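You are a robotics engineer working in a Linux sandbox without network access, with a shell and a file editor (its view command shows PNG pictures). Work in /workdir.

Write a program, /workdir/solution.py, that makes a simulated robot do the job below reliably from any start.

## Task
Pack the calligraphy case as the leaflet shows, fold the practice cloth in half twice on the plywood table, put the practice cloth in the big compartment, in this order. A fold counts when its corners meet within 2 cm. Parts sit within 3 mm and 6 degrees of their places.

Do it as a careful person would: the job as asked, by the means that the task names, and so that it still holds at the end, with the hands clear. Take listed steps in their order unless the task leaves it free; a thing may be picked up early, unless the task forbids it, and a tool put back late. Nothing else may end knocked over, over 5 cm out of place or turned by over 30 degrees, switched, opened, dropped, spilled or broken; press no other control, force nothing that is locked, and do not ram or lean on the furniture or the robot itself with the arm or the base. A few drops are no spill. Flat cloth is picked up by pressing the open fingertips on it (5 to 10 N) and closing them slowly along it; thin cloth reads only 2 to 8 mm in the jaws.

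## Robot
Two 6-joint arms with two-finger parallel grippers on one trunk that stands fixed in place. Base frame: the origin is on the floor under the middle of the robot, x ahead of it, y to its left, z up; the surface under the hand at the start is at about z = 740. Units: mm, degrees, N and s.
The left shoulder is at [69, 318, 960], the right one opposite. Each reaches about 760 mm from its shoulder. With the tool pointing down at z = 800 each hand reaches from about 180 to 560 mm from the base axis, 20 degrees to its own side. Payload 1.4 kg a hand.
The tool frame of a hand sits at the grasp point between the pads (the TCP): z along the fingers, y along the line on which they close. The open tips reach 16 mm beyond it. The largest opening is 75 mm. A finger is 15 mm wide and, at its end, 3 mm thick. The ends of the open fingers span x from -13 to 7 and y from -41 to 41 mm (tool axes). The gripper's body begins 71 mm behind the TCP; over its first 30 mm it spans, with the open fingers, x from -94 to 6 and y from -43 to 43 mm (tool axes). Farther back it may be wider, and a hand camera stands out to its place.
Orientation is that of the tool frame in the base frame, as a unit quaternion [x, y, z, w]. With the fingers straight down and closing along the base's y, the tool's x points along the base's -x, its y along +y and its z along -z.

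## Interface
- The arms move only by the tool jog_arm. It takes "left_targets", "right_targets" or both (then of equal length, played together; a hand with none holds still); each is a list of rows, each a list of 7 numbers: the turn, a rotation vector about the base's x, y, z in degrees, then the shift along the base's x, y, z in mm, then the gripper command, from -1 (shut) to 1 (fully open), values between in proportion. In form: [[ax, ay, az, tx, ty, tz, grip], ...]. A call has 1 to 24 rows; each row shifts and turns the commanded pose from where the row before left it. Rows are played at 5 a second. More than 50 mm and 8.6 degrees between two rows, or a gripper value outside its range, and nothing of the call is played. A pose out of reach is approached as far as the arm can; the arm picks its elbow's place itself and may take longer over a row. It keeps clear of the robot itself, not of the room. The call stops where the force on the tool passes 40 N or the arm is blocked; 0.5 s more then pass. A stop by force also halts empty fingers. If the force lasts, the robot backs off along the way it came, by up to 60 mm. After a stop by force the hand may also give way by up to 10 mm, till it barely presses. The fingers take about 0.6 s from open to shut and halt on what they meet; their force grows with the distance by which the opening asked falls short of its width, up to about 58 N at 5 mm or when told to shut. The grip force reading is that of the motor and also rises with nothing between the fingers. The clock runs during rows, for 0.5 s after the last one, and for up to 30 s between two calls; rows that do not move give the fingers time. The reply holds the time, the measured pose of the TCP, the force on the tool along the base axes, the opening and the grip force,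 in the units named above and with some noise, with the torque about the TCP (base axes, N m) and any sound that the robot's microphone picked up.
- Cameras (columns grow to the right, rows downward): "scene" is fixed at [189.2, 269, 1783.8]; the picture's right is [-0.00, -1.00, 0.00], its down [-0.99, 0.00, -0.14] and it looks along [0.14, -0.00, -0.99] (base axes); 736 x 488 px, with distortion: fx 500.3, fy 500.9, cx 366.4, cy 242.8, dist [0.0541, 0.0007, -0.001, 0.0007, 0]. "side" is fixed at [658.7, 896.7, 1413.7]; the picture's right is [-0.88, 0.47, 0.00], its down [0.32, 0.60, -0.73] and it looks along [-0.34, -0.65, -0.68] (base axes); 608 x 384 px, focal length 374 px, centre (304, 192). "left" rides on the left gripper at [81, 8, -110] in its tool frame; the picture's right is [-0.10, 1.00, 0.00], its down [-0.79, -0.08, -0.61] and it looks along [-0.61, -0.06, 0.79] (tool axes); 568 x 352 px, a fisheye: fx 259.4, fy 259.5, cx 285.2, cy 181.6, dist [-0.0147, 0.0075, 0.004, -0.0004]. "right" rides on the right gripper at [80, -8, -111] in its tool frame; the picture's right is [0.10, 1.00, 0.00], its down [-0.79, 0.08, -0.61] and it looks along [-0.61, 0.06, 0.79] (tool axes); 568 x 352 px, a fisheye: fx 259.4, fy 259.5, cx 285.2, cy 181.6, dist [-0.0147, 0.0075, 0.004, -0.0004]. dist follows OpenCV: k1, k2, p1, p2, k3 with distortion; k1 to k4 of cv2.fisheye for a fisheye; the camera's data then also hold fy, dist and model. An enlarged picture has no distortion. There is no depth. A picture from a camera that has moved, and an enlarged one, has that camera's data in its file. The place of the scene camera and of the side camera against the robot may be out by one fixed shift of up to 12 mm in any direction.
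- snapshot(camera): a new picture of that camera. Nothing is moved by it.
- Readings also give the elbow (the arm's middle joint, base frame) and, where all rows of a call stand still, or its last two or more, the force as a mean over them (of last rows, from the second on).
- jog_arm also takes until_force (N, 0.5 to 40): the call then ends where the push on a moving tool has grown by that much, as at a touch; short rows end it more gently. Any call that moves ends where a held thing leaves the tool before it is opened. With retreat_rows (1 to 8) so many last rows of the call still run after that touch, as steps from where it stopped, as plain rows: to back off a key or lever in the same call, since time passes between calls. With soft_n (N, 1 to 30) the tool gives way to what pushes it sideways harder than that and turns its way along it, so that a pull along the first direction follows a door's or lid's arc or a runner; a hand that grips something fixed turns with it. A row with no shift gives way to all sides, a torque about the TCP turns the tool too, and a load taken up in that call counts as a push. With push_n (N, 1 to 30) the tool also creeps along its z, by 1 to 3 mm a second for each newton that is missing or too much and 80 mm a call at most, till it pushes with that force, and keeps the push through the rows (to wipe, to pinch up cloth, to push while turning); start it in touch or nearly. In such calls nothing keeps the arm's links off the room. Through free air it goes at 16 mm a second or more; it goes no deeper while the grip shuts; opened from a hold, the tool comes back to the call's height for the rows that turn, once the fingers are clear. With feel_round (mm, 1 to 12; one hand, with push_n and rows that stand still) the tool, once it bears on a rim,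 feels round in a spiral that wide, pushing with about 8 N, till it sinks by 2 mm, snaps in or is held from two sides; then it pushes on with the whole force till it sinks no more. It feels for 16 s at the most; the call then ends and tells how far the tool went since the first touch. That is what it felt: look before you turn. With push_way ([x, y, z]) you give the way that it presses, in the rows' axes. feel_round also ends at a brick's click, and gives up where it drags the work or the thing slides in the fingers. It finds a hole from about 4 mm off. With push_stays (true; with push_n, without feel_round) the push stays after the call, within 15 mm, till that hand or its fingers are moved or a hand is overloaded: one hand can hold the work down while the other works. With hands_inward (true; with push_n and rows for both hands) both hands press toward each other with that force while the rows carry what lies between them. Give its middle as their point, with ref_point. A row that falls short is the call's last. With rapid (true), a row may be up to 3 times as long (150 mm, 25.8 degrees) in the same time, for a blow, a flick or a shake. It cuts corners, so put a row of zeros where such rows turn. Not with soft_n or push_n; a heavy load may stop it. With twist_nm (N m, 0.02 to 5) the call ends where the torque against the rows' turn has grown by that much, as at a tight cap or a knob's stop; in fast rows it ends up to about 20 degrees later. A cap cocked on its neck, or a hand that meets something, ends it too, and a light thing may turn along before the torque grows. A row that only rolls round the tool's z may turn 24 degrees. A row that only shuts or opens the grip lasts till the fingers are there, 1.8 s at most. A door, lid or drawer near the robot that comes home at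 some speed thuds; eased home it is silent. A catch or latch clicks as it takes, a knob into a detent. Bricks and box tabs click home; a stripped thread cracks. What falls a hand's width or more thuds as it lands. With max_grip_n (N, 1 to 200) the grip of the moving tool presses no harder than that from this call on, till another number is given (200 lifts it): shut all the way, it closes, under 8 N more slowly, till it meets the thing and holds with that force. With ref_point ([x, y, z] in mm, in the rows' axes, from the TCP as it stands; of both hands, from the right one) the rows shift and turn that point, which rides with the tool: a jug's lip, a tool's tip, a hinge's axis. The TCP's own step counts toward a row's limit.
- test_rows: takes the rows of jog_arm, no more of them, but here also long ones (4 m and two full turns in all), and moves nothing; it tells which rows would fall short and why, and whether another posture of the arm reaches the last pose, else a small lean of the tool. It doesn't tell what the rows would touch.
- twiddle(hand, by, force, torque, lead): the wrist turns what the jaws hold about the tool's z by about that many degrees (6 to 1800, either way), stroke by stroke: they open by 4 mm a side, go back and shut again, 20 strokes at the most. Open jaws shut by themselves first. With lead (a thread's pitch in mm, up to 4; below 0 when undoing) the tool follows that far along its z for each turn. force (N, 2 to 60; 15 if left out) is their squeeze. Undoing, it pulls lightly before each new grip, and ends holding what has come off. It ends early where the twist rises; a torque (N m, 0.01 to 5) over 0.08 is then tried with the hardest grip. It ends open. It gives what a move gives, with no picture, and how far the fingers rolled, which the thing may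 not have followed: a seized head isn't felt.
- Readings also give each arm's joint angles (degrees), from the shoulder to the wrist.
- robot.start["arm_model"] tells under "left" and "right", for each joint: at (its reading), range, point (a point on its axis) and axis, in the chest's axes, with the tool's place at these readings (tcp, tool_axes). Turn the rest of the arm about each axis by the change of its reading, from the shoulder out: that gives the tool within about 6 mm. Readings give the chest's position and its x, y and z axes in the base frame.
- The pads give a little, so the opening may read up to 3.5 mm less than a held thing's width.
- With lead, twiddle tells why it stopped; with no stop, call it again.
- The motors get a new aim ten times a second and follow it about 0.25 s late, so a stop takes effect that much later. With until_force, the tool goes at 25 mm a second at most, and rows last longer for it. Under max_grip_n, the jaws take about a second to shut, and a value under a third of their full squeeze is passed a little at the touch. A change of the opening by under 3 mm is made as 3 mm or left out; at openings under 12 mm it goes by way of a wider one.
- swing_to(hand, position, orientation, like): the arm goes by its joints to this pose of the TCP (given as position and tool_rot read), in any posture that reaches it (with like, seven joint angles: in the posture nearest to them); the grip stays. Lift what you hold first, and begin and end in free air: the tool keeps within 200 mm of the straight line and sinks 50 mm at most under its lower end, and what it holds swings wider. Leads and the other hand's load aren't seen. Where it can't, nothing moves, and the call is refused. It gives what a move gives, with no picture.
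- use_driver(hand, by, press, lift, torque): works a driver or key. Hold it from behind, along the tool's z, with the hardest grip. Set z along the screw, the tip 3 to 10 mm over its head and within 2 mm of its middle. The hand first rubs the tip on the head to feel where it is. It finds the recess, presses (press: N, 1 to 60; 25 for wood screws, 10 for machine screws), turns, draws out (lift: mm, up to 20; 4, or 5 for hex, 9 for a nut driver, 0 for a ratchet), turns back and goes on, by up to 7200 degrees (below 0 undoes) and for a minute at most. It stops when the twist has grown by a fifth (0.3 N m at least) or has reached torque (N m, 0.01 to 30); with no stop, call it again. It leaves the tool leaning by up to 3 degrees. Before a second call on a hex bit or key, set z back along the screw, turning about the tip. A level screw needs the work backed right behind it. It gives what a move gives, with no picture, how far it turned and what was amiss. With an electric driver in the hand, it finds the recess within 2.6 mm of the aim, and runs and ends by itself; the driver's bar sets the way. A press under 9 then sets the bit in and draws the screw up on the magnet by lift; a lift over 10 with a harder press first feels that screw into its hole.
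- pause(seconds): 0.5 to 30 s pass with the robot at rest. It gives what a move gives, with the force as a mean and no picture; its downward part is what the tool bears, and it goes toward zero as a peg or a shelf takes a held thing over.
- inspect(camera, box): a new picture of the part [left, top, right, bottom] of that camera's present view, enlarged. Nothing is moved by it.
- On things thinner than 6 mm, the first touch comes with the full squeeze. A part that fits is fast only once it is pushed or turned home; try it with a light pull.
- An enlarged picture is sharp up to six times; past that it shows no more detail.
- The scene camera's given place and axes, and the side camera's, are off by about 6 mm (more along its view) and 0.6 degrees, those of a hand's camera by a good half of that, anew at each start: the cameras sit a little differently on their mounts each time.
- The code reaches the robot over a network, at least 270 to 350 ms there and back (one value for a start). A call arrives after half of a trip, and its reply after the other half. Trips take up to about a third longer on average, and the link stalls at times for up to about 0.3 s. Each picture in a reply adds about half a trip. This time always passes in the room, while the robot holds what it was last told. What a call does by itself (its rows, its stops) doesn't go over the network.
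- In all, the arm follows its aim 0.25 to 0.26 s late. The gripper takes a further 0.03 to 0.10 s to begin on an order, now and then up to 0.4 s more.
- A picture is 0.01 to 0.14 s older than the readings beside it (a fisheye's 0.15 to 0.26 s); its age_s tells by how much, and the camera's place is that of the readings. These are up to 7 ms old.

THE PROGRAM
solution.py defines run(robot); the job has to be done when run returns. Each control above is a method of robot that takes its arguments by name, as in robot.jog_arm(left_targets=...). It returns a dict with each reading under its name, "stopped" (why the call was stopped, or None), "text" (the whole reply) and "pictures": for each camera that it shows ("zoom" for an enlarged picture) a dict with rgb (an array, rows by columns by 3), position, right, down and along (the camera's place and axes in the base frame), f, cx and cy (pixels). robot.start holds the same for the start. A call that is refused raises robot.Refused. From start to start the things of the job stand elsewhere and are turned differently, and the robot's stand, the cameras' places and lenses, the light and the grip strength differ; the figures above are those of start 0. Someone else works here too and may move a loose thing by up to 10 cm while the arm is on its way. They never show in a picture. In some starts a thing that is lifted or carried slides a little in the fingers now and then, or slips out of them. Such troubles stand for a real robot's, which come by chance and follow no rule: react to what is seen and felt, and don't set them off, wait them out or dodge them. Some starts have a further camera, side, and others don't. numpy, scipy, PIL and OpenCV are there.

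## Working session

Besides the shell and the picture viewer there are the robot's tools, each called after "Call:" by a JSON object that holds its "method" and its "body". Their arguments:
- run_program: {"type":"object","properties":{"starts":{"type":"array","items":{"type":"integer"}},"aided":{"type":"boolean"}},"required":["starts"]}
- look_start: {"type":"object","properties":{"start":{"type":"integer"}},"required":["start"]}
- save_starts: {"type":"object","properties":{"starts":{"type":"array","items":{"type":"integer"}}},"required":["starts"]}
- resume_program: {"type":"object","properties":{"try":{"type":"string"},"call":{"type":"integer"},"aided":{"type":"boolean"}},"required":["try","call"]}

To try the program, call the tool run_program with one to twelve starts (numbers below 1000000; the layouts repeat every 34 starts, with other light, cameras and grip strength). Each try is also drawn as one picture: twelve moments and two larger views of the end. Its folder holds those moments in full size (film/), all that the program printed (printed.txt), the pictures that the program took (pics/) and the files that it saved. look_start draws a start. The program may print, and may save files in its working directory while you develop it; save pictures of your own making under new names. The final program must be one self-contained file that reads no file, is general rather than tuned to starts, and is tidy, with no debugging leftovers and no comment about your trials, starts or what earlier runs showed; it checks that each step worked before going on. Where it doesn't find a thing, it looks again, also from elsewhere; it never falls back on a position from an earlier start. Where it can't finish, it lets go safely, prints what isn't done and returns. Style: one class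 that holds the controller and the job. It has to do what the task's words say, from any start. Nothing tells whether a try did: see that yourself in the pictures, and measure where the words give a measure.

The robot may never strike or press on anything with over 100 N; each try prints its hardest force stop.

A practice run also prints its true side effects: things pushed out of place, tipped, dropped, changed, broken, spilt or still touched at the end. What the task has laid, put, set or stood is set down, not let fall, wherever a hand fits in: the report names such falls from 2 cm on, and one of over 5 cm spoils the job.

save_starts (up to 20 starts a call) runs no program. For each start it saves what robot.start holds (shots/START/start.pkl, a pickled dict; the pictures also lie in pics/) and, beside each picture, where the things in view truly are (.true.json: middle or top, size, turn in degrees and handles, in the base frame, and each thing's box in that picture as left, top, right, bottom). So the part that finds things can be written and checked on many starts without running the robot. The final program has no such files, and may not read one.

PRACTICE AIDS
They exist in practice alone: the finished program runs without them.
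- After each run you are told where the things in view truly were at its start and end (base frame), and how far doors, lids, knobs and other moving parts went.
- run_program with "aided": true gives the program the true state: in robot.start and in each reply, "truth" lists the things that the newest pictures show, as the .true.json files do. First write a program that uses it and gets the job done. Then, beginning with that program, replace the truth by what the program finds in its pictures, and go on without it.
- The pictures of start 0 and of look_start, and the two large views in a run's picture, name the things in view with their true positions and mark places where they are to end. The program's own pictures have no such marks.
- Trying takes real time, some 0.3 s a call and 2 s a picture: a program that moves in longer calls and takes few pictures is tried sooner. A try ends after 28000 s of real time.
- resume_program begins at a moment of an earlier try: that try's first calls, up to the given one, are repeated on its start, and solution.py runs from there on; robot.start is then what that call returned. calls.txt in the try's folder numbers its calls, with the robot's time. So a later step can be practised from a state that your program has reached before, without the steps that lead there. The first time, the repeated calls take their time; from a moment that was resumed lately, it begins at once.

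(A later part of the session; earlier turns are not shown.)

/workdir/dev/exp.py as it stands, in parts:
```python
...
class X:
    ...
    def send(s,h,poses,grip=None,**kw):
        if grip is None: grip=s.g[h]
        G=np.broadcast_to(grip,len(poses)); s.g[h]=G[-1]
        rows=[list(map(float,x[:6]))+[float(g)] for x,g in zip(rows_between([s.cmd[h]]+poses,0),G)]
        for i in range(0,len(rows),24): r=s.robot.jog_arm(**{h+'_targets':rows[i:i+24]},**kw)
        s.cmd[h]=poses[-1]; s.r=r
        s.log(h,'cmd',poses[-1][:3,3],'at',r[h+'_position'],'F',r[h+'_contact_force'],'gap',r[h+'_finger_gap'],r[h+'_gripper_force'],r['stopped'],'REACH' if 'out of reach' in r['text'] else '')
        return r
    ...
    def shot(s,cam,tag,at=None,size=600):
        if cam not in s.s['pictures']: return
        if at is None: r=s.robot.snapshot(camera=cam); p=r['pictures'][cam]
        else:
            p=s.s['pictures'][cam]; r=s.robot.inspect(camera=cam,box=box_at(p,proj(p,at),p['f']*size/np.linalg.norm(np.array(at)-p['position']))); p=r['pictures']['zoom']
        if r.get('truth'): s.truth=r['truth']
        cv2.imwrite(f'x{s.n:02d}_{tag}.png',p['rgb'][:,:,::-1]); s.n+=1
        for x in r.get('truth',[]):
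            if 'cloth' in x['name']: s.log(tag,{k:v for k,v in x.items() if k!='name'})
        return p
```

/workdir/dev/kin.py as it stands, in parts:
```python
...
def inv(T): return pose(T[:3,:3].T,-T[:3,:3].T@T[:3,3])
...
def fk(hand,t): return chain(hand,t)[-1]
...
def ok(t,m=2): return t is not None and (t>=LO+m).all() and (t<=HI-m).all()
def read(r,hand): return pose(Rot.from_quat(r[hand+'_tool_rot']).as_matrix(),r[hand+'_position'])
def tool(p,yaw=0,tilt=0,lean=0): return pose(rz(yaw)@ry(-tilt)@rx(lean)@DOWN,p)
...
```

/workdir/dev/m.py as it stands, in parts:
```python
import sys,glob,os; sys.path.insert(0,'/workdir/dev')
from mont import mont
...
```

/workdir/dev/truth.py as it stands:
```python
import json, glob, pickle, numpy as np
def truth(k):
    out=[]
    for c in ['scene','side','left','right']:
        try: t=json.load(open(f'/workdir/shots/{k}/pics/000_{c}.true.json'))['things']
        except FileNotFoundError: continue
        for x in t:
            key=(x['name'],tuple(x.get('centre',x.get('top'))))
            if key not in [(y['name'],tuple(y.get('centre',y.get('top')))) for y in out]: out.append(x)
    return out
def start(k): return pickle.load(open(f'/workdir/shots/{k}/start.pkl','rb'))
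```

```bash
mkdir -p /workdir/src && cd /workdir/src && cat > 10_geometry.py <<'EOF'
"""Pack the calligraphy case, fold the practice cloth twice and lay it in the big compartment.

The scene camera defines the world, with the table top at z = TABLE. Each arm is calibrated
against that world from what its own camera sees, and stays so through a Kalman filter. Things are
measured by fitting the edges of their solid models to the pictures. The left hand brings each part
to the big compartment, where the right hand takes it over and seats it. Both hands fold the cloth.

Units are mm, degrees and N. Poses are 4 x 4 matrices; most helpers also take stacks of them.
"""
from types import SimpleNamespace as Record

import cv2
import numpy as np
from scipy.optimize import linprog
from scipy.spatial import ConvexHull
from scipy.spatial.transform import Rotation

cv2.setNumThreads(1)

X, Y, Z = 0, 1, 2
TABLE = 740.0
UP = np.array([0.0, 0.0, 1.0])


# ---------------------------------------------------------------------------------------- geometry

def norm(v):
    return np.linalg.norm(v, axis=-1)


def unit(v):
    return v / np.maximum(norm(v), 1e-9)[..., None]


def turn(axis, angle):
    a = np.radians(np.asarray(angle, float))
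    T = np.broadcast_to(np.eye(4), a.shape + (4, 4)).copy()
    i, j = (axis + 1) % 3, (axis + 2) % 3
    T[..., i, i] = T[..., j, j] = np.cos(a)
    T[..., j, i], T[..., i, j] = np.sin(a), -np.sin(a)
    return T


def shift(p):
    p = np.asarray(p, float)
    T = np.broadcast_to(np.eye(4), p.shape[:-1] + (4, 4)).copy()
    T[..., :3, 3] = p
    return T


def lift(height):
    return shift(np.multiply.outer(height, UP))


def origin(T):
    return T[..., :3, 3]


def inverse(T):
    out = np.broadcast_to(np.eye(4), T.shape).copy()
    out[..., :3, :3] = np.swapaxes(T[..., :3, :3], -1, -2)
    out[..., :3, 3] = -np.einsum('...ji,...j->...i', T[..., :3, :3], origin(T))
    return out


def apply(T, points):
    """One point or an array of points, carried by one pose or by each of a stack."""
    points = np.asarray(points, float)
    offset = origin(T) if points.ndim == 1 else origin(T)[..., None, :]
    return points @ np.swapaxes(T[..., :3, :3], -1, -2) + offset


def twist(v):
    """The pose of a rotation vector followed by a shift."""
    T = shift(v[3:])
    T[:3, :3] = Rotation.from_rotvec(v[:3], degrees=True).as_matrix()
    return T


def untwist(T):
    turned = Rotation.from_matrix(T[..., :3, :3]).as_rotvec(degrees=True)
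    return np.concatenate([turned, origin(T)], -1)


def heading(v):
    return np.degrees(np.arctan2(v[..., 1], v[..., 0]))


def angle_between(a, b):
    return np.degrees(np.arccos(np.clip((unit(a) * unit(b)).sum(-1), -1, 1)))


def grid(*axes):
    """All combinations of the given values, one array for each argument."""
    return [a.ravel() for a in np.meshgrid(*axes, indexing='ij')]


# -------------------------------------------------------------------------------------- kinematics

SIDE = {'left': 1, 'right': -1}
DOWN = turn(Y, 180)
JOINT_AXES = (Z, Y, Y, Y, X, Z)
LINKS = ((20, 0, 0), (0, 0, 264), (245, 0, 60), (0, 0, -74), (0, 0, 0))
WRIST = np.array([-44.0, 0.0, -166.3])
JOINT_LOW = np.array([-135.0, -84, -64, -173, -82, -113])
JOINT_HIGH = np.array([135.0, 113, 81, -7, 82, 113])
PARKED = np.array([75.0, 10, 0, -12, 0, 0])

# How far a command must lead a joint to move it against its friction, and the mean of both leads.
FRICTION = np.array([0.35, 1.1, 0.78, 0.72, 0.72, 0.7])
DROOP = np.array([0.0, -0.17, -0.12, 0.0, 0.0, 0.0])

# An arm's errors, six numbers each: joint offsets, their local part, bending under the hand's
# weight, backlash, the place of the shoulder and the place of the tool.
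OFFSET, LOCAL, BEND, LASH, BASE, TOOL = (slice(k, k + 6) for k in range(0, 36, 6))
ERROR_MEAN = np.r_[np.zeros(12), 0, 0, 0, 0.65, 0.65, 0, -0.18, -0.1, -0.03, -0.2, -0.2, -0.45,
                   np.zeros(12)]
ERROR_SPREAD = np.r_[1, 1.5, 1.5, 2.5, 2, 2, 0.08, 0.1, 0.1, 0.2, 0.2, 0.25,
                     0, 0.05, 0.05, 0.25, 0.3, 0, 0.04, 0.05, 0.05, 0.1, 0.1, 0.2,
                     0.7, 0.9, 0.3, 9, 6, 5, 0.4, 0.4, 0.4, 2, 2, 4]


def shoulder(hand):
    return np.array([60.0, 300.0 * SIDE[hand], 960.0])


def chain(hand, q):
    """The frames of the six joints and of the tool."""
    frames = [shift(shoulder(hand)) @ turn(Z, q[..., 0])]
    for j, link in enumerate(LINKS, 1):
        frames.append(frames[-1] @ shift(link) @ turn(JOINT_AXES[j], q[..., j]))
    return frames + [frames[-1] @ DOWN @ shift(-WRIST)]


def forward(hand, q):
    return chain(hand, q)[-1]


def backward(hand, T):
    """The joint angles of a tool pose, with the elbow up; NaN out of reach."""
    wrist = apply(T, WRIST) - shoulder(hand)
    azimuth = heading(wrist)
    M = turn(Z, -azimuth) @ T @ DOWN
    sway = np.arcsin(np.clip(-M[..., 1, 2], -1, 1))
    pitch = np.arctan2(M[..., 0, 2], M[..., 2, 2])
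    roll = np.arctan2(M[..., 1, 0], M[..., 1, 1])
    out = norm(wrist[..., :2]) - 20 + 74 * np.sin(pitch)
    up = wrist[..., 2] + 74 * np.cos(pitch)
    upper, fore, span = 264.0, np.hypot(245, 60), np.hypot(out, up)
    with np.errstate(invalid='ignore'):
        rise = np.arccos((upper ** 2 + span ** 2 - fore ** 2) / (2 * upper * span))
        bend = np.arccos((upper ** 2 + fore ** 2 - span ** 2) / (2 * upper * fore))
    q1 = np.pi / 2 - np.arctan2(up, out) - rise
    q2 = np.pi / 2 + np.arctan2(60, 245) - bend
    return np.degrees(np.stack([np.radians(azimuth), q1, q2, pitch - q1 - q2, sway, roll], -1))


def jacobian(hand, q):
    """The shift of the tool for a degree of each joint."""
    frames = chain(hand, q)
    return np.radians([np.cross(F[:3, axis], origin(frames[-1]) - origin(F))
                       for F, axis in zip(frames, JOINT_AXES)]).T


def joint_errors(hand, q, errors):
    """What the links' true angles differ from the readings by, backlash aside."""
    frames = chain(hand, q)
    weight = apply(frames[5], (0, 0, -75))
    levers = [np.cross(F[..., :3, axis], origin(F) - weight)[..., 2]
              for F, axis in zip(frames, JOINT_AXES)]
    return errors[OFFSET] + errors[LOCAL] + errors[BEND] * np.stack(levers, -1) / 100


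def stand(hand, errors):
    return shift(shoulder(hand)) @ twist(errors[BASE]) @ shift(-shoulder(hand))


def true_pose(hand, links, errors):
    """Where the tool truly is at these true angles of the links."""
    return stand(hand, errors) @ forward(hand, links) @ twist(errors[TOOL])


def true_links(hand, T, errors):
    return backward(hand, inverse(stand(hand, errors)) @ T @ inverse(twist(errors[TOOL])))


def hand_pose(position, yaw=0, tilt=0):
    """The tool turned by yaw from closing along y, its fingers tilted away from its camera."""
    return shift(position) @ turn(Z, yaw) @ turn(Y, -np.asarray(tilt, float)) @ DOWN


EOF
cat > 20_vision.py <<'EOF'
# ------------------------------------------------------------------------------------------ shapes

def rectangle(length, width, z, at=(0, 0)):
    corners = ((1, 1), (-1, 1), (-1, -1), (1, -1))
    return np.array([[at[0] + a * length / 2, at[1] + b * width / 2, z] for a, b in corners], float)


def block(length, width, bottom, top, at=(0, 0)):
    return np.vstack([rectangle(length, width, z, at) for z in (bottom, top)])


def circle(radius, z, at=(0, 0), count=32):
    a = np.arange(count) * 2 * np.pi / count
    return np.c_[at[0] + radius * np.cos(a), at[1] + radius * np.sin(a), np.full(count, float(z))]


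def lathe(*profile, count=32):
    return np.vstack([circle(radius, z, count=count) for radius, z in profile])


def make_shape(solids, marks=(), creases=True):
    """A union of convex solids (point sets), with the edges that can show in a picture.

    A mark is a closed line on the surface: its points, the normal of its face (None for a turned
    side) and its polarity (-1 if it is darker inside, else 0).
    """
    planes, edges = [], []
    for points in solids:
        hull = ConvexHull(points)
        planes.append(np.unique(hull.equations.round(5), axis=0))
        for i, (corners, neighbours) in enumerate(zip(hull.simplices, hull.neighbors)):
            for k, j in enumerate(neighbours):
                n1, n2 = hull.equations[i, :3], hull.equations[j, :3]
                if j > i and n1 @ n2 < 0.9999:
                    a, b = np.delete(corners, k)
                    edges.append([*points[a], *points[b], *n1, *n2, creases and n1 @ n2 < 0.8, 0])
    for points, normal, polarity in marks:
        for a, b in zip(points, np.roll(points, -1, 0)):
            n = unit((a + b) * [1, 1, 0]) if normal is None else normal
            edges.append([*a, *b, *n, *n, 1, polarity])
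    e = np.array(edges, float)
    return Record(solids=list(solids), points=np.vstack(solids), planes=planes, a=e[:, :3],
                  b=e[:, 3:6], n1=e[:, 6:9], n2=e[:, 9:12], sharp=e[:, 12] > 0, polarity=e[:, 13])


def ray_depth(shape, eye, rays):
    """How far each unit ray from the eye goes before it enters the shape; infinite if it misses."""
    depth = np.full(len(rays), np.inf)
    for planes in shape.planes:
        slope = rays @ planes[:, :3].T
        slope[np.abs(slope) < 1e-9] = 1e-9
        t = -(planes[:, :3] @ eye + planes[:, 3] + 0.05) / slope
        enter, leave = np.where(slope < 0, t, -np.inf).max(1), np.where(slope > 0, t, np.inf).min(1)
        depth = np.where((enter < leave) & (leave > 0), np.minimum(depth, enter), depth)
    return depth


def hidden(body, eye, points):
    """Which of the points the body hides from the eye."""
    back = inverse(body.pose)
    eye = apply(back, eye)
    sight = apply(back, points) - eye
    rays, out = unit(sight), np.zeros(len(points), bool)
    centre = body.shape.points.mean(0)
    near = norm(np.cross(centre - eye, rays)) < norm(body.shape.points - centre).max()
    if near.any():
        out[near] = ray_depth(body.shape, eye, rays[near]) < norm(sight[near]) - 0.4
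    return out


# ---------------------------------------------------------------------------------------- pictures

def camera_pose(picture):
    T = shift(picture['position'])
    axes = np.array([picture[k] for k in ('right', 'down', 'along')], float).T
    T[:3, :3] = Rotation.from_matrix(axes).as_matrix()
    return T


def make_view(picture, carrier, mount=np.eye(4), blockers=()):
    """A picture from a camera that sits at mount on a carrier (anything with a pose).

    The blockers are shapes that ride on the carrier and hide part of the picture.
    """
    smooth = cv2.GaussianBlur((picture['rgb'].astype(np.float32) / 255) ** 0.75, (0, 0), 0.7)
    return Record(picture=picture, image=smooth, carrier=carrier, mount=mount, blockers=blockers)


def eye_pose(view):
    return view.carrier.pose @ view.mount


def pixels(lens, points):
    """The pixel indices of points given in the camera's axes."""
    x, y, z = np.moveaxis(points, -1, 0)
    k = lens.get('dist')
    if lens.get('model') == 'fisheye':
        r = np.hypot(x, y) + 1e-12
        t = np.arctan2(r, z)
        scale = t * np.polyval([*k[3::-1], 1], t * t) / r
        u, v = x * scale, y * scale
    else:
        u, v = x / np.maximum(z, 1), y / np.maximum(z, 1)
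        if lens.get('model') == 'radial':
            r2 = u * u + v * v
            scale = np.polyval([k[4], k[1], k[0], 1], r2)
            u, v = (u * scale + 2 * k[2] * u * v + k[3] * (r2 + 2 * u * u),
                    v * scale + 2 * k[3] * u * v + k[2] * (r2 + 2 * v * v))
    f = lens['f']
    return np.stack([f * u + lens['cx'], lens.get('fy', f) * v + lens['cy']], -1) - 0.5


def project(view, points):
    return pixels(view.picture, apply(inverse(eye_pose(view)), points))


def in_picture(view, uv, margin=3):
    lens = view.picture
    size = np.array(lens['rgb'].shape[1::-1])
    inside = ((uv > margin) & (uv < size - 1 - margin)).all(-1)
    if lens.get('model') == 'fisheye':
        inside &= norm(uv - (lens['cx'], lens['cy'])) < 1.08 * lens['f'] - margin
    return inside


def sample(image, uv):
    """The image at a two-dimensional array of pixel positions."""
    uv = uv.astype(np.float32)
    return cv2.remap(image, uv[..., 0], uv[..., 1], cv2.INTER_LINEAR,
                     borderMode=cv2.BORDER_REPLICATE)


def outline(view, body, spacing, others=()):
    """Points along the body's visible edges, about spacing pixels apart, and their image normals."""
    shape, to_camera = body.shape, inverse(eye_pose(view)) @ body.pose
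    eye = origin(inverse(to_camera))
    sight = unit(eye - shape.a)
    f1, f2 = (sight * shape.n1).sum(1), (sight * shape.n2).sum(1)
    rim = (f1 > 0) != (f2 > 0)
    shown = np.flatnonzero(rim | (shape.sharp & (f1 > 0.05) & (f2 > 0.05)))
    along = shape.b - shape.a
    lengths = norm(along[shown]) * view.picture['f'] / norm(eye - (shape.a + along / 2)[shown])
    ends = np.cumsum(lengths)
    stations = np.arange(spacing / 2, lengths.sum(), spacing)
    k = np.searchsorted(ends, stations)
    edge = shown[k]
    points = shape.b[edge] - along[edge] * ((ends[k] - stations) / lengths[k])[:, None]
    seen = apply(to_camera, points)
    uv = pixels(view.picture, seen)
    keep = np.flatnonzero((seen[:, 2] > 20) & in_picture(view, uv))
    riders = [Record(shape=s, pose=view.carrier.pose) for s in view.blockers]
    for other in [body, *riders, *(b for b in others if b is not body)]:
        keep = keep[~hidden(other, origin(eye_pose(view)), apply(body.pose, points[keep]))]
    edge = edge[keep]
    ahead = pixels(view.picture, seen[keep] + 0.1 * unit(along[edge]) @ to_camera[:3, :3].T)
    return Record(points=points[keep], uv=uv[keep], rim=rim[edge], polarity=shape.polarity[edge],
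                  normal=unit(ahead - uv[keep])[:, ::-1] * [1, -1])


def seek_edges(view, line, reach):
    """For each outline point: how far along its normal the likeliest edge lies, and its weight."""
    steps = np.arange(-reach - 1, reach + 1.01, 0.5)
    across = line.uv[:, None] + steps[:, None] * line.normal[:, None]
    tangent = line.normal[:, None, ::-1] * [1, -1]
    profile = sum(sample(view.image, across + k * tangent) for k in (-1.2, 0, 1.2)) / 3
    change = profile[:, 2:] - profile[:, :-2]
    slope = np.where(line.polarity[:, None] * change.sum(2) < 0, 0, norm(change))
    middle, steps = slope[:, 1:-1], steps[2:-2]
    peaks = (middle >= slope[:, :-2]) & (middle > slope[:, 2:]) & (middle > 0.006)
    merit = peaks * np.sqrt(middle) * np.exp(-(steps / reach) ** 2)
    row, k = np.arange(len(merit)), merit.argmax(1)
    before, peak, after = slope[row, k], slope[row, k + 1], slope[row, k + 2]
    offset = steps[k] + 0.25 * (before - after) / np.minimum(before - 2 * peak + after, -1e-9)
    weight = np.where(merit[row, k] > 0, np.minimum(1, peak / 0.03), 0)
    return np.where(weight > 0, offset, 0), weight


def unknown(thing, spread, prior=None):
    """A pose to be fitted, with its prior: six spreads, or a covariance, in its own axes."""
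    spread = np.asarray(spread, float)
    covariance = np.diag(spread ** 2) if spread.ndim == 1 else spread
    return Record(thing=thing, prior=thing.pose if prior is None else prior,
                  weight=np.linalg.inv(covariance))


def align(views, bodies, unknowns, reaches, others=(), spacing=5):
    """Move the unknown poses (of bodies or camera carriers) till the bodies' edges meet the views'.

    Edges are sought within each of the reaches (pixels) in turn. Returns, for each body, how many
    outline points were in view and what share of them found its edge, and the information that
    the edges hold on the unknowns.
    """
    slots = {id(u.thing): slice(6 * k, 6 * k + 6) for k, u in enumerate(unknowns)}
    size = 6 * len(unknowns)
    information = np.zeros((size, size))
    for reach in reaches:
        rows, offsets, weights, owners = [], [], [], []
        for view in views:
            for number, body in enumerate(bodies):
                line = outline(view, body, spacing, [*bodies, *others])
                if not len(line.uv):
                    continue
                offset, weight = seek_edges(view, line, reach)
                world = apply(body.pose, line.points)
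                slope = np.stack([((project(view, world + 0.05 * d) - line.uv) * line.normal).sum(1)
                                  for d in np.eye(3)], 1) / 0.05
                row = np.zeros((len(world), size))
                for thing, sign in ((body, 1), (view.carrier, -1)):
                    if id(thing) in slots:
                        own, lever = sign * slope @ thing.pose[:3, :3], apply(inverse(thing.pose), world)
                        row[:, slots[id(thing)]] = np.c_[np.radians(np.cross(lever, own)), own]
                rows.append(row)
                offsets.append(offset)
                weights.append(weight)
                owners.append(np.full(len(world), number))
        if not rows:
            return Record(count=np.zeros(len(bodies)), share=np.zeros(len(bodies)),
                          information=information)
        J, offset, weight, owner = map(np.concatenate, (rows, offsets, weights, owners))
        prior, pull, step = np.zeros((size, size)), np.zeros(size), np.zeros(size)
        for u in unknowns:
            k = slots[id(u.thing)]
            prior[k, k], pull[k] = u.weight, u.weight @ untwist(inverse(u.thing.pose) @ u.prior)
        for narrowing in (2, 3, 4, 5):
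            scale = max(0.7, reach / narrowing)
            trust = weight / (1 + ((offset - J @ step) / scale) ** 2) ** 2 * 0.3 / scale
            information = (J.T * trust) @ J
            step = np.linalg.solve(information + prior, (J.T * trust) @ offset + pull)
        for u in unknowns:
            u.thing.pose = u.thing.pose @ twist(step[slots[id(u.thing)]])
    met = np.minimum(1, 2 * weight) * (np.abs(offset - J @ step) < 1)
    count = np.bincount(owner, minlength=len(bodies))
    return Record(count=count, share=np.bincount(owner, met, len(bodies)) / np.maximum(count, 1),
                  information=information)


def best_slide(view, bodies, span, others=(), spacing=9):
    """The shift of the bodies' outlines in the picture, within span pixels, that meets most edges."""
    lines = [outline(view, body, spacing, [*bodies, *others]) for body in bodies]
    uv, normal, polarity = (np.concatenate([getattr(line, key) for line in lines])
                            for key in ('uv', 'normal', 'polarity'))
    if not len(uv):
        return np.zeros(2)
    steps = np.linspace(-span, span, 2 * int(span / 1.5) + 1)
    slides = np.stack(grid(steps, steps), 1)
    moved = uv + slides[:, None]
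    change = sample(view.image, moved + 1.2 * normal) - sample(view.image, moved - 1.2 * normal)
    slope = np.where(polarity * change.sum(2) < 0, 0, norm(change))
    return slides[np.tanh(slope / 0.06).mean(1).argmax()]


def plan_view(view, low, high, z, cell):
    """The picture as seen on the plane at height z: rows run along x, columns along y."""
    xs, ys = np.arange(low[0], high[0], cell), np.arange(low[1], high[1], cell)
    points = np.stack(np.broadcast_arrays(xs[:, None], ys, z), -1)
    uv = project(view, points)
    return sample(view.picture['rgb'], uv).astype(np.float32) + 1, in_picture(view, uv, 0)


EOF
cat > 30_things.py <<'EOF'
# ------------------------------------------------------------------------------------------ things

INSERT = 22.0
FLOOR = 4.0
BOARD_TOP = 9.0


def case_shape():
    """The case, from the middle of its underside, with the big compartment toward +y."""
    walls = [block(4.5, 375, 0, 26, (s * 122.4, 0)) for s in (1, -1)]
    walls += [block(240.3, 4.5, 0, 26, (0, s * 185.25)) for s in (1, -1)]
    inside = [block(240.3, 190, 0, INSERT, (0, -88)), block(240.3, 176, 0, FLOOR, (0, 95))]
    pockets = [rectangle(213.3, 14, INSERT, (0, y)) for y in (-9, -39)]
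    pockets += [rectangle(92, 18, INSERT, (x, -73)) for x in (56, -56)]
    pockets += [rectangle(87, 54, INSERT, (-64, -136)), rectangle(22, 22, INSERT, (24, -164)),
                circle(24, INSERT, (86, -138)), circle(17, INSERT, (24, -117))]
    return make_shape(walls + inside, [(rim, UP, -1) for rim in pockets])


def finger_solids(gap, grown=0.0):
    """The two fingers in tool axes, from their cross sections: z, x from, x to, y from, y to."""
    sections = ((16, -5.9, 5.3, 0, 3), (-9.3, -26.8, 6.3, 0.34, 6.4), (-45.5, -56.8, 6.3, 2.5, 21.3),
                (-71, -94, 6.3, 3.5, 22))
    return [np.array([[x, side * (gap / 2 + y), z + grown]
                      for z, x0, x1, y0, y1 in pair
                      for x in (x0 - grown, x1 + grown) for y in (y0 - grown, y1 + grown)])
            for side in (1, -1) for pair in zip(sections, sections[1:])]


def gripper_blocker(gap):
    return make_shape(finger_solids(gap, 1.5) + [block(120, 130, -120, -60, (-44, 0))])


CASE = case_shape()
BOARD = make_shape([block(330, 240, 0, BOARD_TOP)])


EOF
cat > 40_control.py <<'EOF'
class Job:
    """The controller of the robot and the job that it does."""

    def __init__(self, robot):
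        self.robot = robot
        self.random = np.random.default_rng(0)
        self.arms = {hand: self.new_arm(hand) for hand in SIDE}
        self.overhead = Record(pose=camera_pose(robot.start['pictures']['scene']))
        self.case = Record(shape=CASE, pose=None)
        self.board = Record(shape=BOARD, pose=None)
        self.parts = []

    # ---------------------------------------------------------------------------------------- arms

    def new_arm(self, hand):
        start = self.robot.start
        pose = self.read_pose(start, hand)
        mount = inverse(pose) @ camera_pose(start['pictures'][hand])
        return Record(command=pose, q=backward(hand, pose), slack=np.zeros(6), grip=1.0,
                      gap=start[hand + '_finger_gap'], adrift=True, errors=ERROR_MEAN.copy(),
                      doubt=np.diag(ERROR_SPREAD ** 2), droop=DROOP.copy(), friction=FRICTION.copy(),
                      given_mount=mount, mount=mount, held=None, hold=None)

    @staticmethod
    def read_pose(reply, hand):
        T = shift(reply[hand + '_position'])
        T[:3, :3] = Rotation.from_quat(reply[hand + '_tool_rot']).as_matrix()
        return T

    def links(self, hand, errors=None):
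        """The true angles of an arm's links."""
        arm = self.arms[hand]
        errors = arm.errors if errors is None else errors
        return arm.q + joint_errors(hand, arm.q, errors) + errors[LASH] * arm.slack

    def tool(self, hand):
        return true_pose(hand, self.links(hand), self.arms[hand].errors)

    def readings_for(self, hand, links):
        errors = self.arms[hand].errors
        return links - joint_errors(hand, links - joint_errors(hand, links, errors), errors)

    def reach_margin(self, hand, T):
        """Degrees left to the nearest joint limit at these tool poses; negative out of reach."""
        errors = self.arms[hand].errors
        q = true_links(hand, T, errors) - errors[OFFSET]
        return np.nan_to_num(np.minimum(q - JOINT_LOW, JOINT_HIGH - q).min(-1), nan=-90.0)

    def note(self, reply):
        """Take over the readings of a reply. The local calibration fades with the way gone."""
        for hand, arm in self.arms.items():
            q = backward(hand, self.read_pose(reply, hand))
            gone = q - arm.q
            arm.q, arm.gap = q, reply[hand + '_finger_gap']
            kept = np.ones(36)
            kept[LOCAL] = np.exp(-norm(gone) / 50 - min(norm(gone), 1) / 12)
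            arm.errors = arm.errors * kept
            arm.doubt = arm.doubt * np.outer(kept, kept) + np.diag((1 - kept ** 2) * ERROR_SPREAD ** 2)
        return reply

    def swing(self, hand, T):
        """Go through free air to a pose as it is read; this also fixes the commanded pose."""
        arm = self.arms[hand]
        before = arm.q
        self.note(self.robot.swing_to(hand=hand, position=origin(T).tolist(),
                                      orientation=Rotation.from_matrix(T[:3, :3]).as_quat().tolist()))
        arm.command, arm.adrift = T, False
        arm.slack = np.clip(arm.slack + (arm.q - before) / 0.25, -1, 1)

    def send(self, commands, grips=None, **options):
        """Play commanded poses, a row each, for one hand or both. False if the arms were stopped."""
        count = len(next(iter(commands.values())))
        rows = {}
        for hand, poses in commands.items():
            arm = self.arms[hand]
            before = np.concatenate([arm.command[None], poses[:-1]])
            grip = np.broadcast_to((grips or {}).get(hand, arm.grip), count)
            rows[hand + '_targets'] = np.c_[untwist(poses @ inverse(before))[:, :3],
                                            origin(poses) - origin(before), grip]
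            arm.command, arm.grip = poses[-1], float(grip[-1])
        for part in np.array_split(np.arange(count), -(-count // 24)):
            reply = self.note(self.robot.jog_arm(
                **{key: value[part].tolist() for key, value in rows.items()}, **options))
            if reply['stopped'] or 'out of reach' in reply['text']:
                for hand in commands:
                    arm = self.arms[hand]
                    arm.command, arm.adrift = forward(hand, arm.q), True
                    arm.grip = float(rows[hand + '_targets'][part[-1], 6])
                return False
        return True

    def move(self, paths, pace=30.0, grips=None, rest=1):
        """Take one hand or both through true tool poses, by at most pace mm a row.

        Each joint's command leads it by its friction, so that it arrives where it should.
        """
        ways, counts = {}, 1
        for hand, path in paths.items():
            way = true_links(hand, np.reshape(path, (-1, 4, 4)), self.arms[hand].errors)
            if np.isnan(way).any():
                raise RuntimeError(f'a pose is out of the {hand} arm\'s reach')
            ways[hand] = way = np.vstack([self.links(hand), way])
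            poses = forward(hand, way)
            steps = untwist(inverse(poses[:-1]) @ poses[1:])
            need = np.max([norm(steps[:, 3:]), 5 * norm(steps[:, :3]),
                           4 * np.abs(np.diff(way, axis=0)).max(1)], 0)
            counts = np.maximum(counts, np.ceil(need / pace).astype(int))
        aims, last = {}, {}
        for hand, way in ways.items():
            arm = self.arms[hand]
            links = np.vstack([np.linspace(a, b, n + 1)[1:] for a, b, n in zip(way, way[1:], counts)])
            legs = np.diff(way, axis=0)
            sense = np.sign(legs) * (np.abs(legs) > 0.04)
            slack = []
            for leg_sense in sense:
                arm.slack = np.where(leg_sense == 0, arm.slack, leg_sense)
                slack.append(arm.slack)
            aim = (self.readings_for(hand, links) - arm.errors[LASH] * np.repeat(slack, counts, 0)
                   + arm.droop + arm.friction * np.repeat(sense, counts, 0))
            aims[hand] = np.vstack([backward(hand, arm.command), aim] + [aim[-1]] * rest)
            last[hand] = legs[-1]
        done = self.send(self.within_row_limits(aims), grips)
        return done

    @staticmethod
    def within_row_limits(aims):
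        """Commanded poses along joint angles, with every step that is too long for a row halved."""
        while True:
            poses = {hand: forward(hand, q) for hand, q in aims.items()}
            steps = np.array([untwist(inverse(T[:-1]) @ T[1:]) for T in poses.values()])
            long = np.flatnonzero(((norm(steps[..., :3]) > 8.4) | (norm(steps[..., 3:]) > 49)).any(0))
            if not len(long):
                return {hand: T[1:] for hand, T in poses.items()}
            aims = {hand: np.insert(q, long + 1, (q[long] + q[long + 1]) / 2, 0)
                    for hand, q in aims.items()}

    def set_gap(self, hand, gap, rows=1, **options):
        """Open or shut the fingers to a gap, over so many rows, with the arm at rest."""
        arm = self.arms[hand]
        grips = np.linspace(arm.grip, np.clip(gap / 37.5 - 1, -1, 1), rows + 1)[1:]
        return self.send({hand: np.repeat(arm.command[None], rows, 0)}, {hand: grips}, **options)

    def park(self, hand):
        self.swing(hand, forward(hand, PARKED * [SIDE[hand], 1, 1, 1, 1, 1]))

    # ------------------------------------------------------------------------------------- cameras

    def scene_view(self, centre=None, width=None):
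        """A picture from above: all of it, or enlarged so that it spans width mm about a point."""
        if centre is None:
            return make_view(self.robot.snapshot(camera='scene')['pictures']['scene'], self.overhead)
        lens = self.robot.start['pictures']['scene']
        size = np.array(lens['rgb'].shape[1::-1], float)
        seen = apply(inverse(self.overhead.pose), centre)
        box = size * np.clip(width * lens['f'] / seen[2] / size[0], 1 / 6, 1)
        corner = np.clip(pixels(lens, seen) - box / 2, 0, size - box)
        reply = self.robot.inspect(camera='scene', box=np.r_[corner, corner + box].astype(int).tolist())
        picture = reply['pictures']['zoom']
        given = inverse(camera_pose(lens)) @ camera_pose(picture)
        return make_view(picture, self.overhead, given)

    def hand_view(self, hand):
        """A picture from a hand at rest, on a carrier that stands for the tool."""
        arm = self.arms[hand]
        for _ in range(4):
            picture = self.robot.snapshot(camera=hand)['pictures'][hand]
            pose = camera_pose(picture) @ inverse(arm.given_mount)
            crept = norm(origin(pose) - origin(forward(hand, arm.q)))
            arm.q = backward(hand, pose)
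            if crept < 1.0:
                break
        return make_view(picture, Record(pose=self.tool(hand)), arm.mount, [gripper_blocker(arm.gap)])

    def tool_doubt(self, hand):
        """How the tool's pose varies with the arm's errors, and the covariance that results."""
        arm = self.arms[hand]
        back = inverse(self.tool(hand))
        varied = [true_pose(hand, self.links(hand, e), e) for e in arm.errors + 0.01 * np.eye(36)]
        slope = untwist(back @ np.array(varied)).T / 0.01
        return slope, slope @ arm.doubt @ slope.T + np.diag([0.02] * 3 + [0.05] * 3) ** 2

    def localise(self, hand, view, landmarks, others=()):
        """Find the tool's pose from the landmarks in its picture and calibrate the arm with it."""
        arm, tool = self.arms[hand], view.carrier
        slope, doubt = self.tool_doubt(hand)
        expected, best = tool.pose, None
        spread = np.sqrt(np.diag(doubt))
        blur = view.picture['f'] * (np.radians(spread[:3].max()) + spread[3:].max() / 250)
        span = float(np.clip(2 * blur, 4, 30))
        for attempt in range(16 if span > 10 else 4):
            scatter = self.random.multivariate_normal(np.zeros(6), doubt) * min(attempt, 2) * 0.6
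            tool.pose = expected @ twist(scatter)
            if span > 10 or attempt:
                u, v = np.degrees(best_slide(view, landmarks, max(span, 10), others) / view.picture['f'])
                tool.pose = tool.pose @ view.mount @ twist([v, -u, 0, 0, 0, 0]) @ inverse(view.mount)
            reaches = [r for r in (10, 7, 5) if r < span or attempt] + [4, 3, 2]
            fit = align([view], landmarks, [unknown(tool, doubt, expected)], reaches, others, 6)
            fit.met, fit.pose = fit.share @ fit.count / max(fit.count.sum(), 1), tool.pose
            if best is None or fit.met > best.met:
                best = fit
            if best.met > 0.75:
                break
        found = best.met > 0.6 and best.count.sum() > 40
        if found:
            gain = arm.doubt @ slope.T
            weight = best.information @ np.linalg.inv(np.eye(6) + doubt @ best.information)
            arm.errors = arm.errors + gain @ np.linalg.solve(doubt, untwist(inverse(expected) @ best.pose))
            arm.doubt = arm.doubt - gain @ weight @ gain.T
        tool.pose = self.tool(hand)
        return found

    def find_mount(self, hand, views):
        """Fit the camera's place on the hand to the outline of the fingers."""
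        arm = self.arms[hand]
        fingers = Record(shape=make_shape(finger_solids(arm.gap), creases=False), pose=np.eye(4))
        camera = Record(pose=arm.given_mount)
        views = [make_view(view.picture, camera) for view in views]
        best = None
        for attempt in range(6):
            camera.pose = arm.given_mount @ shift(self.random.normal(size=3) * min(attempt, 2))
            prior = unknown(camera, [0.3] * 3 + [3] * 3, arm.given_mount)
            fit = align(views, [fingers], [prior], [7, 5, 4, 3, 2, 2], spacing=2)
            if best is None or fit.share[0] > best[0]:
                best = fit.share[0], camera.pose
        arm.mount = best[1]
        return best[0]

    # --------------------------------------------------------------------------- case, board, arms

    @staticmethod
    def find_slab(view, length, width, z):
        """The pose of the rectangle of this size that stands out most from the wood around it."""
        cell, low = 3.0, np.array([60.0, -700.0])
        colour, _ = plan_view(view, low, (860, 950), TABLE + z, cell)
        grey = cv2.GaussianBlur(np.log(colour[..., 2] / colour[..., 0]), (0, 0), 0.8)
        centre = (grey.shape[1] / 2, grey.shape[0] / 2)
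        a, b = round(length / cell / 2), round(width / cell / 2)
        best = None
        for yaw in range(-30, 31, 2):
            spin = cv2.getRotationMatrix2D(centre, -yaw, 1)
            image = cv2.warpAffine(grey, spin, grey.shape[::-1], borderMode=cv2.BORDER_REPLICATE)
            score = 1
            for axis, half, box in ((0, a, (2 * b, 1)), (1, b, (1, 2 * a))):
                rise = np.roll(image, -1, axis) - np.roll(image, 1, axis)
                for sign in (1, -1):
                    side = cv2.blur(np.clip(sign * rise, 0, 0.2), box)
                    score = score * np.roll(side, sign * half, axis)
            row, column = np.unravel_index(score.argmax(), score.shape)
            if best is None or score.max() > best[0]:
                place = cv2.invertAffineTransform(spin) @ (column, row, 1)
                best = score.max(), shift([*(low + cell * place[::-1]), TABLE]) @ turn(Z, yaw)
        return best[1]

    def find_furniture(self):
        """Locate the case and the board; their known sizes also set the scene camera right."""
        flat = [1e-3, 1e-3, 3, 20, 20, 1e-3]
        given = self.overhead.pose
        for _ in range(3):
            whole = self.scene_view()
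            self.case.pose = self.find_slab(whole, 250, 376, 26)
            self.board.pose = self.find_slab(whole, 330, 240, BOARD_TOP)
            bodies = [self.case, self.board]
            unknowns = [unknown(body, flat) for body in bodies]
            unknowns.append(unknown(self.overhead, [0.5, 0.5, 0.4, 4, 4, 8], given))
            align([whole], bodies, unknowns, [4, 3, 2, 2], spacing=3)
            views = [self.scene_view(origin(body.pose), 600) for body in bodies]
            fit = align(views, bodies, unknowns, [4, 3, 2, 2], spacing=3)
            if fit.share.min() > 0.55:
                return
        raise RuntimeError('the case or the parts board was not found')

    def landmarks(self):
        return [self.case, self.board]

    def gaze(self, hand, target, height, swivel=0.0, tilt=10.0):
        """A tool pose at a height over the table, with the camera looking toward the target."""
        yaw = heading(target - shoulder(hand))
        for back in range(0, 400, 20):
            place = apply(turn(Z, yaw), (-back, 0, 0)) + (*target[:2], TABLE + height)
            T = hand_pose(place, yaw + swivel, tilt)
            if self.reach_margin(hand, T) > 4:
                break
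        return T

    def calibrate(self, hand):
        """Show the case to an arm's camera from several poses, then the board to the left one."""
        side, case, board = SIDE[hand], self.case.pose, self.board.pose
        stops = [(apply(case, (-40, 60 * side, 0)), 190, 0, 10),
                 (apply(case, (-60, 40 + 90 * side, 0)), 140, 40 * side, 25),
                 (apply(case, (-30, 70 + 130 * side, 0)), 130, -30 * side, 0)]
        if hand == 'left':
            stops += [(apply(board, (-30, -60, 0)), 190, 0, 10), (apply(board, (0, 0, 0)), 160, 40, 25)]
        found = 0
        for number, stop in enumerate(stops):
            self.swing(hand, self.gaze(hand, *stop))
            self.note(self.robot.pause(seconds=1.0))
            view = self.hand_view(hand)
            if not number:
                self.find_mount(hand, [view])
                view.mount = self.arms[hand].mount
            found += self.localise(hand, view, self.landmarks())
        if found < 2:
            raise RuntimeError(f'the {hand} camera does not recognise the case')

EOF
cat > /workdir/dev/build.py <<'EOF'
import glob
open('/workdir/dev/main.py','w').write(''.join(open(f).read() for f in sorted(glob.glob('/workdir/src/[0-9]*.py'))))
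EOF
cat > /workdir/dev/rig.py <<'EOF'
"""dev only: recording proxy, replay, tracing, drawing"""
import os
os.environ['OMP_NUM_THREADS']=os.environ['OPENBLAS_NUM_THREADS']='1'
import sys,pickle,time,copy,functools,traceback,numpy as np,cv2
sys.path.insert(0,'/workdir/dev')
import main as M
from main import *
np.set_printoptions(precision=2,suppress=True,linewidth=220)
def pack(r):
    r=dict(r); r['pictures']={k:{**p,'rgb':cv2.imencode('.png',p['rgb'],[cv2.IMWRITE_PNG_COMPRESSION,1])[1]} for k,p in (r.get('pictures') or {}).items()}; return r
def unpack(r):
    r=dict(r); r['pictures']={k:{**p,'rgb':cv2.imdecode(p['rgb'],1)} for k,p in (r.get('pictures') or {}).items()}; return r
STATE=Record(f=None,n=0,t=0,truth={},depth=0,job=None)
def log(*a):
    print(f'[{STATE.n:3d} {STATE.t:5.0f}]'+' '*STATE.depth,*a,file=STATE.f or sys.stdout,flush=True)
def seen(r):
    STATE.t=r.get('time_s',STATE.t)
    if r.get('truth'): STATE.truth=r['truth']
class Recorder:
    def __init__(s,robot):
        s.robot=robot; s.start=robot.start; s.Refused=robot.Refused; s.f=open('calls.pkl','wb'); pickle.dump(('start',{},pack(s.start)),s.f); STATE.f=open('log.txt','w'); seen(s.start)
    def __getattr__(s,name):
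        def call(**kw):
            try: r=getattr(s.robot,name)(**kw)
            except s.Refused as e:
                log('REFUSED',name,e); pickle.dump((name,kw,str(e)),s.f); s.f.flush(); raise
            STATE.n+=1; seen(r); pickle.dump((name,kw,pack(r)),s.f); s.f.flush()
            if r.get('stopped') or 'out of reach' in r.get('text',''): log('STOP',name,r['text'][:300].replace('\n',' | '))
            return r
        return call
def calls(d):
    f=open(d+'/calls.pkl','rb'); out=[]
    while True:
        try: out.append(pickle.load(f))
        except (EOFError,pickle.UnpicklingError): return out
class Done(BaseException): pass
class Replay:
    class Refused(Exception): pass
    def __init__(s,d,until=None): s.c=calls(d); s.start=unpack(s.c[0][2]); s.k=0; s.until=until; STATE.n=0; seen(s.start)
    def __getattr__(s,name):
        def call(**kw):
            s.k+=1
            if s.k>=len(s.c) or s.c[s.k][0]!=name or (s.until and STATE.n>=s.until): raise Done(s.k,name)
            r=s.c[s.k][2]
            if isinstance(r,str): raise s.Refused(r)
            STATE.n+=1; seen(r); return unpack(r)
        return call
def after(owner,name,fn,before=None):
    old=getattr(owner,name); static=isinstance(getattr(owner,'__dict__',{}).get(name),staticmethod)
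    @functools.wraps(old)
    def new(*a,**k):
        pre=before(*a,**k) if before else None
        r=old(*a,**k)
        try: fn(r,*a,**k) if not before else fn(r,pre,*a,**k)
        except Exception: log('trace error',traceback.format_exc())
        return r
    setattr(owner,name,staticmethod(new) if static else new)
def draw(view,bodies,scale=1,others=(),colour=(0,255,0)):
    im=cv2.resize(view.picture['rgb'][:,:,::-1],None,fx=scale,fy=scale,interpolation=cv2.INTER_CUBIC)
    for b in bodies:
        for u in outline(view,b,3/scale,[*bodies,*others]).uv: cv2.circle(im,tuple(int(round(x*16)) for x in (u+.5)*scale-.5),8,colour,-1,cv2.LINE_AA,4)
    return im
LAST=Record(fit=None,n=0)
def keep(r,*a,**k): LAST.fit=r; LAST.n+=1
after(M,'align',keep)
def pre(s,hand,view,*a,**k): LAST.n=0; return view.carrier.pose,time.process_time(),np.sqrt(np.diag(s.tool_doubt(hand)[1]))
after(Job,'localise',lambda r,p,s,hand,view,*a,**k:log('localise',hand,r,'tries',LAST.n,LAST.fit.count,LAST.fit.share,'corr',untwist(inverse(p[0])@view.carrier.pose),'sd',p[2],'cpu',round(time.process_time()-p[1],2)),pre)
after(Job,'find_mount',lambda r,s,hand,*a:log('mount',hand,r,origin(s.arms[hand].mount),untwist(inverse(s.arms[hand].given_mount)@s.arms[hand].mount)))
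after(Job,'find_furniture',lambda r,s:log('case',untwist(s.case.pose),'board',untwist(s.board.pose),LAST.fit.share,'cam',untwist(inverse(camera_pose(s.robot.start['pictures']['scene']))@s.overhead.pose)))
def moved(r,s,paths,*a,**k):
    for h,p in paths.items():
        T=np.reshape(p,(-1,4,4))[-1]; N=s.tool(h); arm=s.arms[h]
        log('move',h,'' if r else 'STOPPED','to',origin(T).round(1),'err',(origin(N)-origin(T)).round(1),untwist(N@inverse(T))[:3].round(1),'lead',(backward(h,arm.command)-arm.q).round(1),'gap',arm.gap)
after(Job,'move',moved)
EOF
cd /workdir && python dev/build.py && cat > solution.py <<'EOF'
import sys; sys.path.insert(0,'/workdir/dev')
from rig import *
def run(robot):
    j=Job(Recorder(robot))
    for h in SIDE: j.park(h)
    j.find_furniture()
    b=origin(j.board.pose)
    for dx,dy in((-110,0),(130,0)): j.scene_view(b+(dx,dy-20,0),520)
    for h in ('right','left'):
        j.calibrate(h)
        c=j.case.pose if h=='right' else j.board.pose
        for k in range(4):
            T=j.gaze(h,apply(c,(j.random.uniform(-80,80),j.random.uniform(-130,100),0)),150,j.random.uniform(-60,60),j.random.uniform(0,25))
            j.move({h:[T]},rest=2); j.localise(h,j.hand_view(h),j.landmarks())
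            j.move({h:[lift(-15)@T,lift(-30)@T]},pace=10); j.localise(h,j.hand_view(h),j.landmarks())
        j.park(h)
EOF
python - <<'EOF'
import sys; sys.path.insert(0,'/workdir/dev')
from rig import *
from truth import *
t=time.time()
for k in range(0,34,3):
    s=start(k); v=make_view(s['pictures']['scene'],Record(pose=camera_pose(s['pictures']['scene'])))
    T={x['name']:x for x in truth(k)}
    print(k,untwist(Job.find_slab(v,330,240,9))[2:5],T['calligraphy parts board']['centre'],untwist(Job.find_slab(v,250,376,26))[2:5],T['calligraphy case']['centre'])
print(time.time()-t)
q=np.random.uniform(-40,0,(5,6)); print(np.abs(backward('left',forward('left',q))-q).max())
import kin; print(np.abs(kin.fk('left',q[0])-forward('left',q[0])).max())
EOF
```

```text
0 [  0. 411. 512.] [413.0, 525.0, 750.0] [ -2.   859.43 159.1 ] [398.0, -140.0, 753.0]
3 [  0. 420. 467.] [413.0, 475.0, 750.0] [  4.   858.5  131.78] [398.0, -190.0, 753.0]
6 [  0. 360. 470.] [363.0, 475.0, 750.0] [  0. 183. 935.] [348.0, -190.0, 753.0]
9 [  0. 354. 371.] [363.0, 375.0, 750.0] [   0.  339. -295.] [348.0, -290.0, 753.0]
12 [  0. 459. 473.] [463.0, 475.0, 750.0] [   0.  444. -190.] [448.0, -190.0, 753.0]
15 [ -2.   409.55 514.02] [413.0, 525.0, 750.0] [  -2.    383.62 -142.48] [398.0, -140.0, 753.0]
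18 [  0. 369. 383.] [363.0, 375.0, 750.0] [   0.  348. -289.] [348.0, -290.0, 753.0]
21 [  0. 429. 449.] [413.0, 425.0, 750.0] [   0.  417. -220.] [398.0, -240.0, 753.0]
24 [  0. 459. 479.] [463.0, 475.0, 750.0] [   0.  441. -175.] [448.0, -190.0, 753.0]
27 [  0. 414. 479.] [413.0, 475.0, 750.0] [   0.  396. -187.] [398.0, -190.0, 753.0]
30 [  0. 426. 524.] [413.0, 525.0, 750.0] [   0.  405. -145.] [398.0, -140.0, 753.0]
33 [  0. 423. 479.] [413.0, 475.0, 750.0] [   0.  411. -187.] [398.0, -190.0, 753.0]
3.9436755180358887
8.526512829121202e-14
5.684341886080802e-14
```

```bash
cd /workdir && python - <<'EOF'
p='src/40_control.py'; s=open(p).read()
s=s.replace("""        colour, _ = plan_view(view, low, (860, 950), TABLE + z, cell)
        grey = cv2.GaussianBlur(np.log(colour[..., 2] / colour[..., 0]), (0, 0), 0.8)
""","""        colour = plan_view(view, low, (860, 950), TABLE + z, cell)
        grey = cv2.GaussianBlur(np.log(colour[..., 2] / colour[..., 0]), (0, 0), 0.8)
        grey[[0, -1]] = grey[:, [0, -1]] = np.nan
""")
s=s.replace("""                rise = np.roll(image, -1, axis) - np.roll(image, 1, axis)
""","""                rise = np.nan_to_num(np.roll(image, -1, axis) - np.roll(image, 1, axis))
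""")
s=s.replace("""            row, column = np.unravel_index(score.argmax(), score.shape)
""","""            score[:a] = score[-a:] = score[:, :b] = score[:, -b:] = 0
            row, column = np.unravel_index(score.argmax(), score.shape)
""")
open(p,'w').write(s)
p='src/20_vision.py'; s=open(p).read()
s=s.replace('''    """The picture as seen on the plane at height z: rows run along x, columns along y."""''','''    """The colours on the plane at height z, rows along x and columns along y; NaN where unseen."""''')
s=s.replace("""    return sample(view.picture['rgb'], uv).astype(np.float32) + 1, in_picture(view, uv, 0)
""","""    colour = sample(view.picture['rgb'], uv).astype(np.float32) + 1
    return np.where(in_picture(view, uv, 0)[..., None], colour, np.nan)
""")
open(p,'w').write(s)
EOF
python dev/build.py
```

```text
(no output)
```

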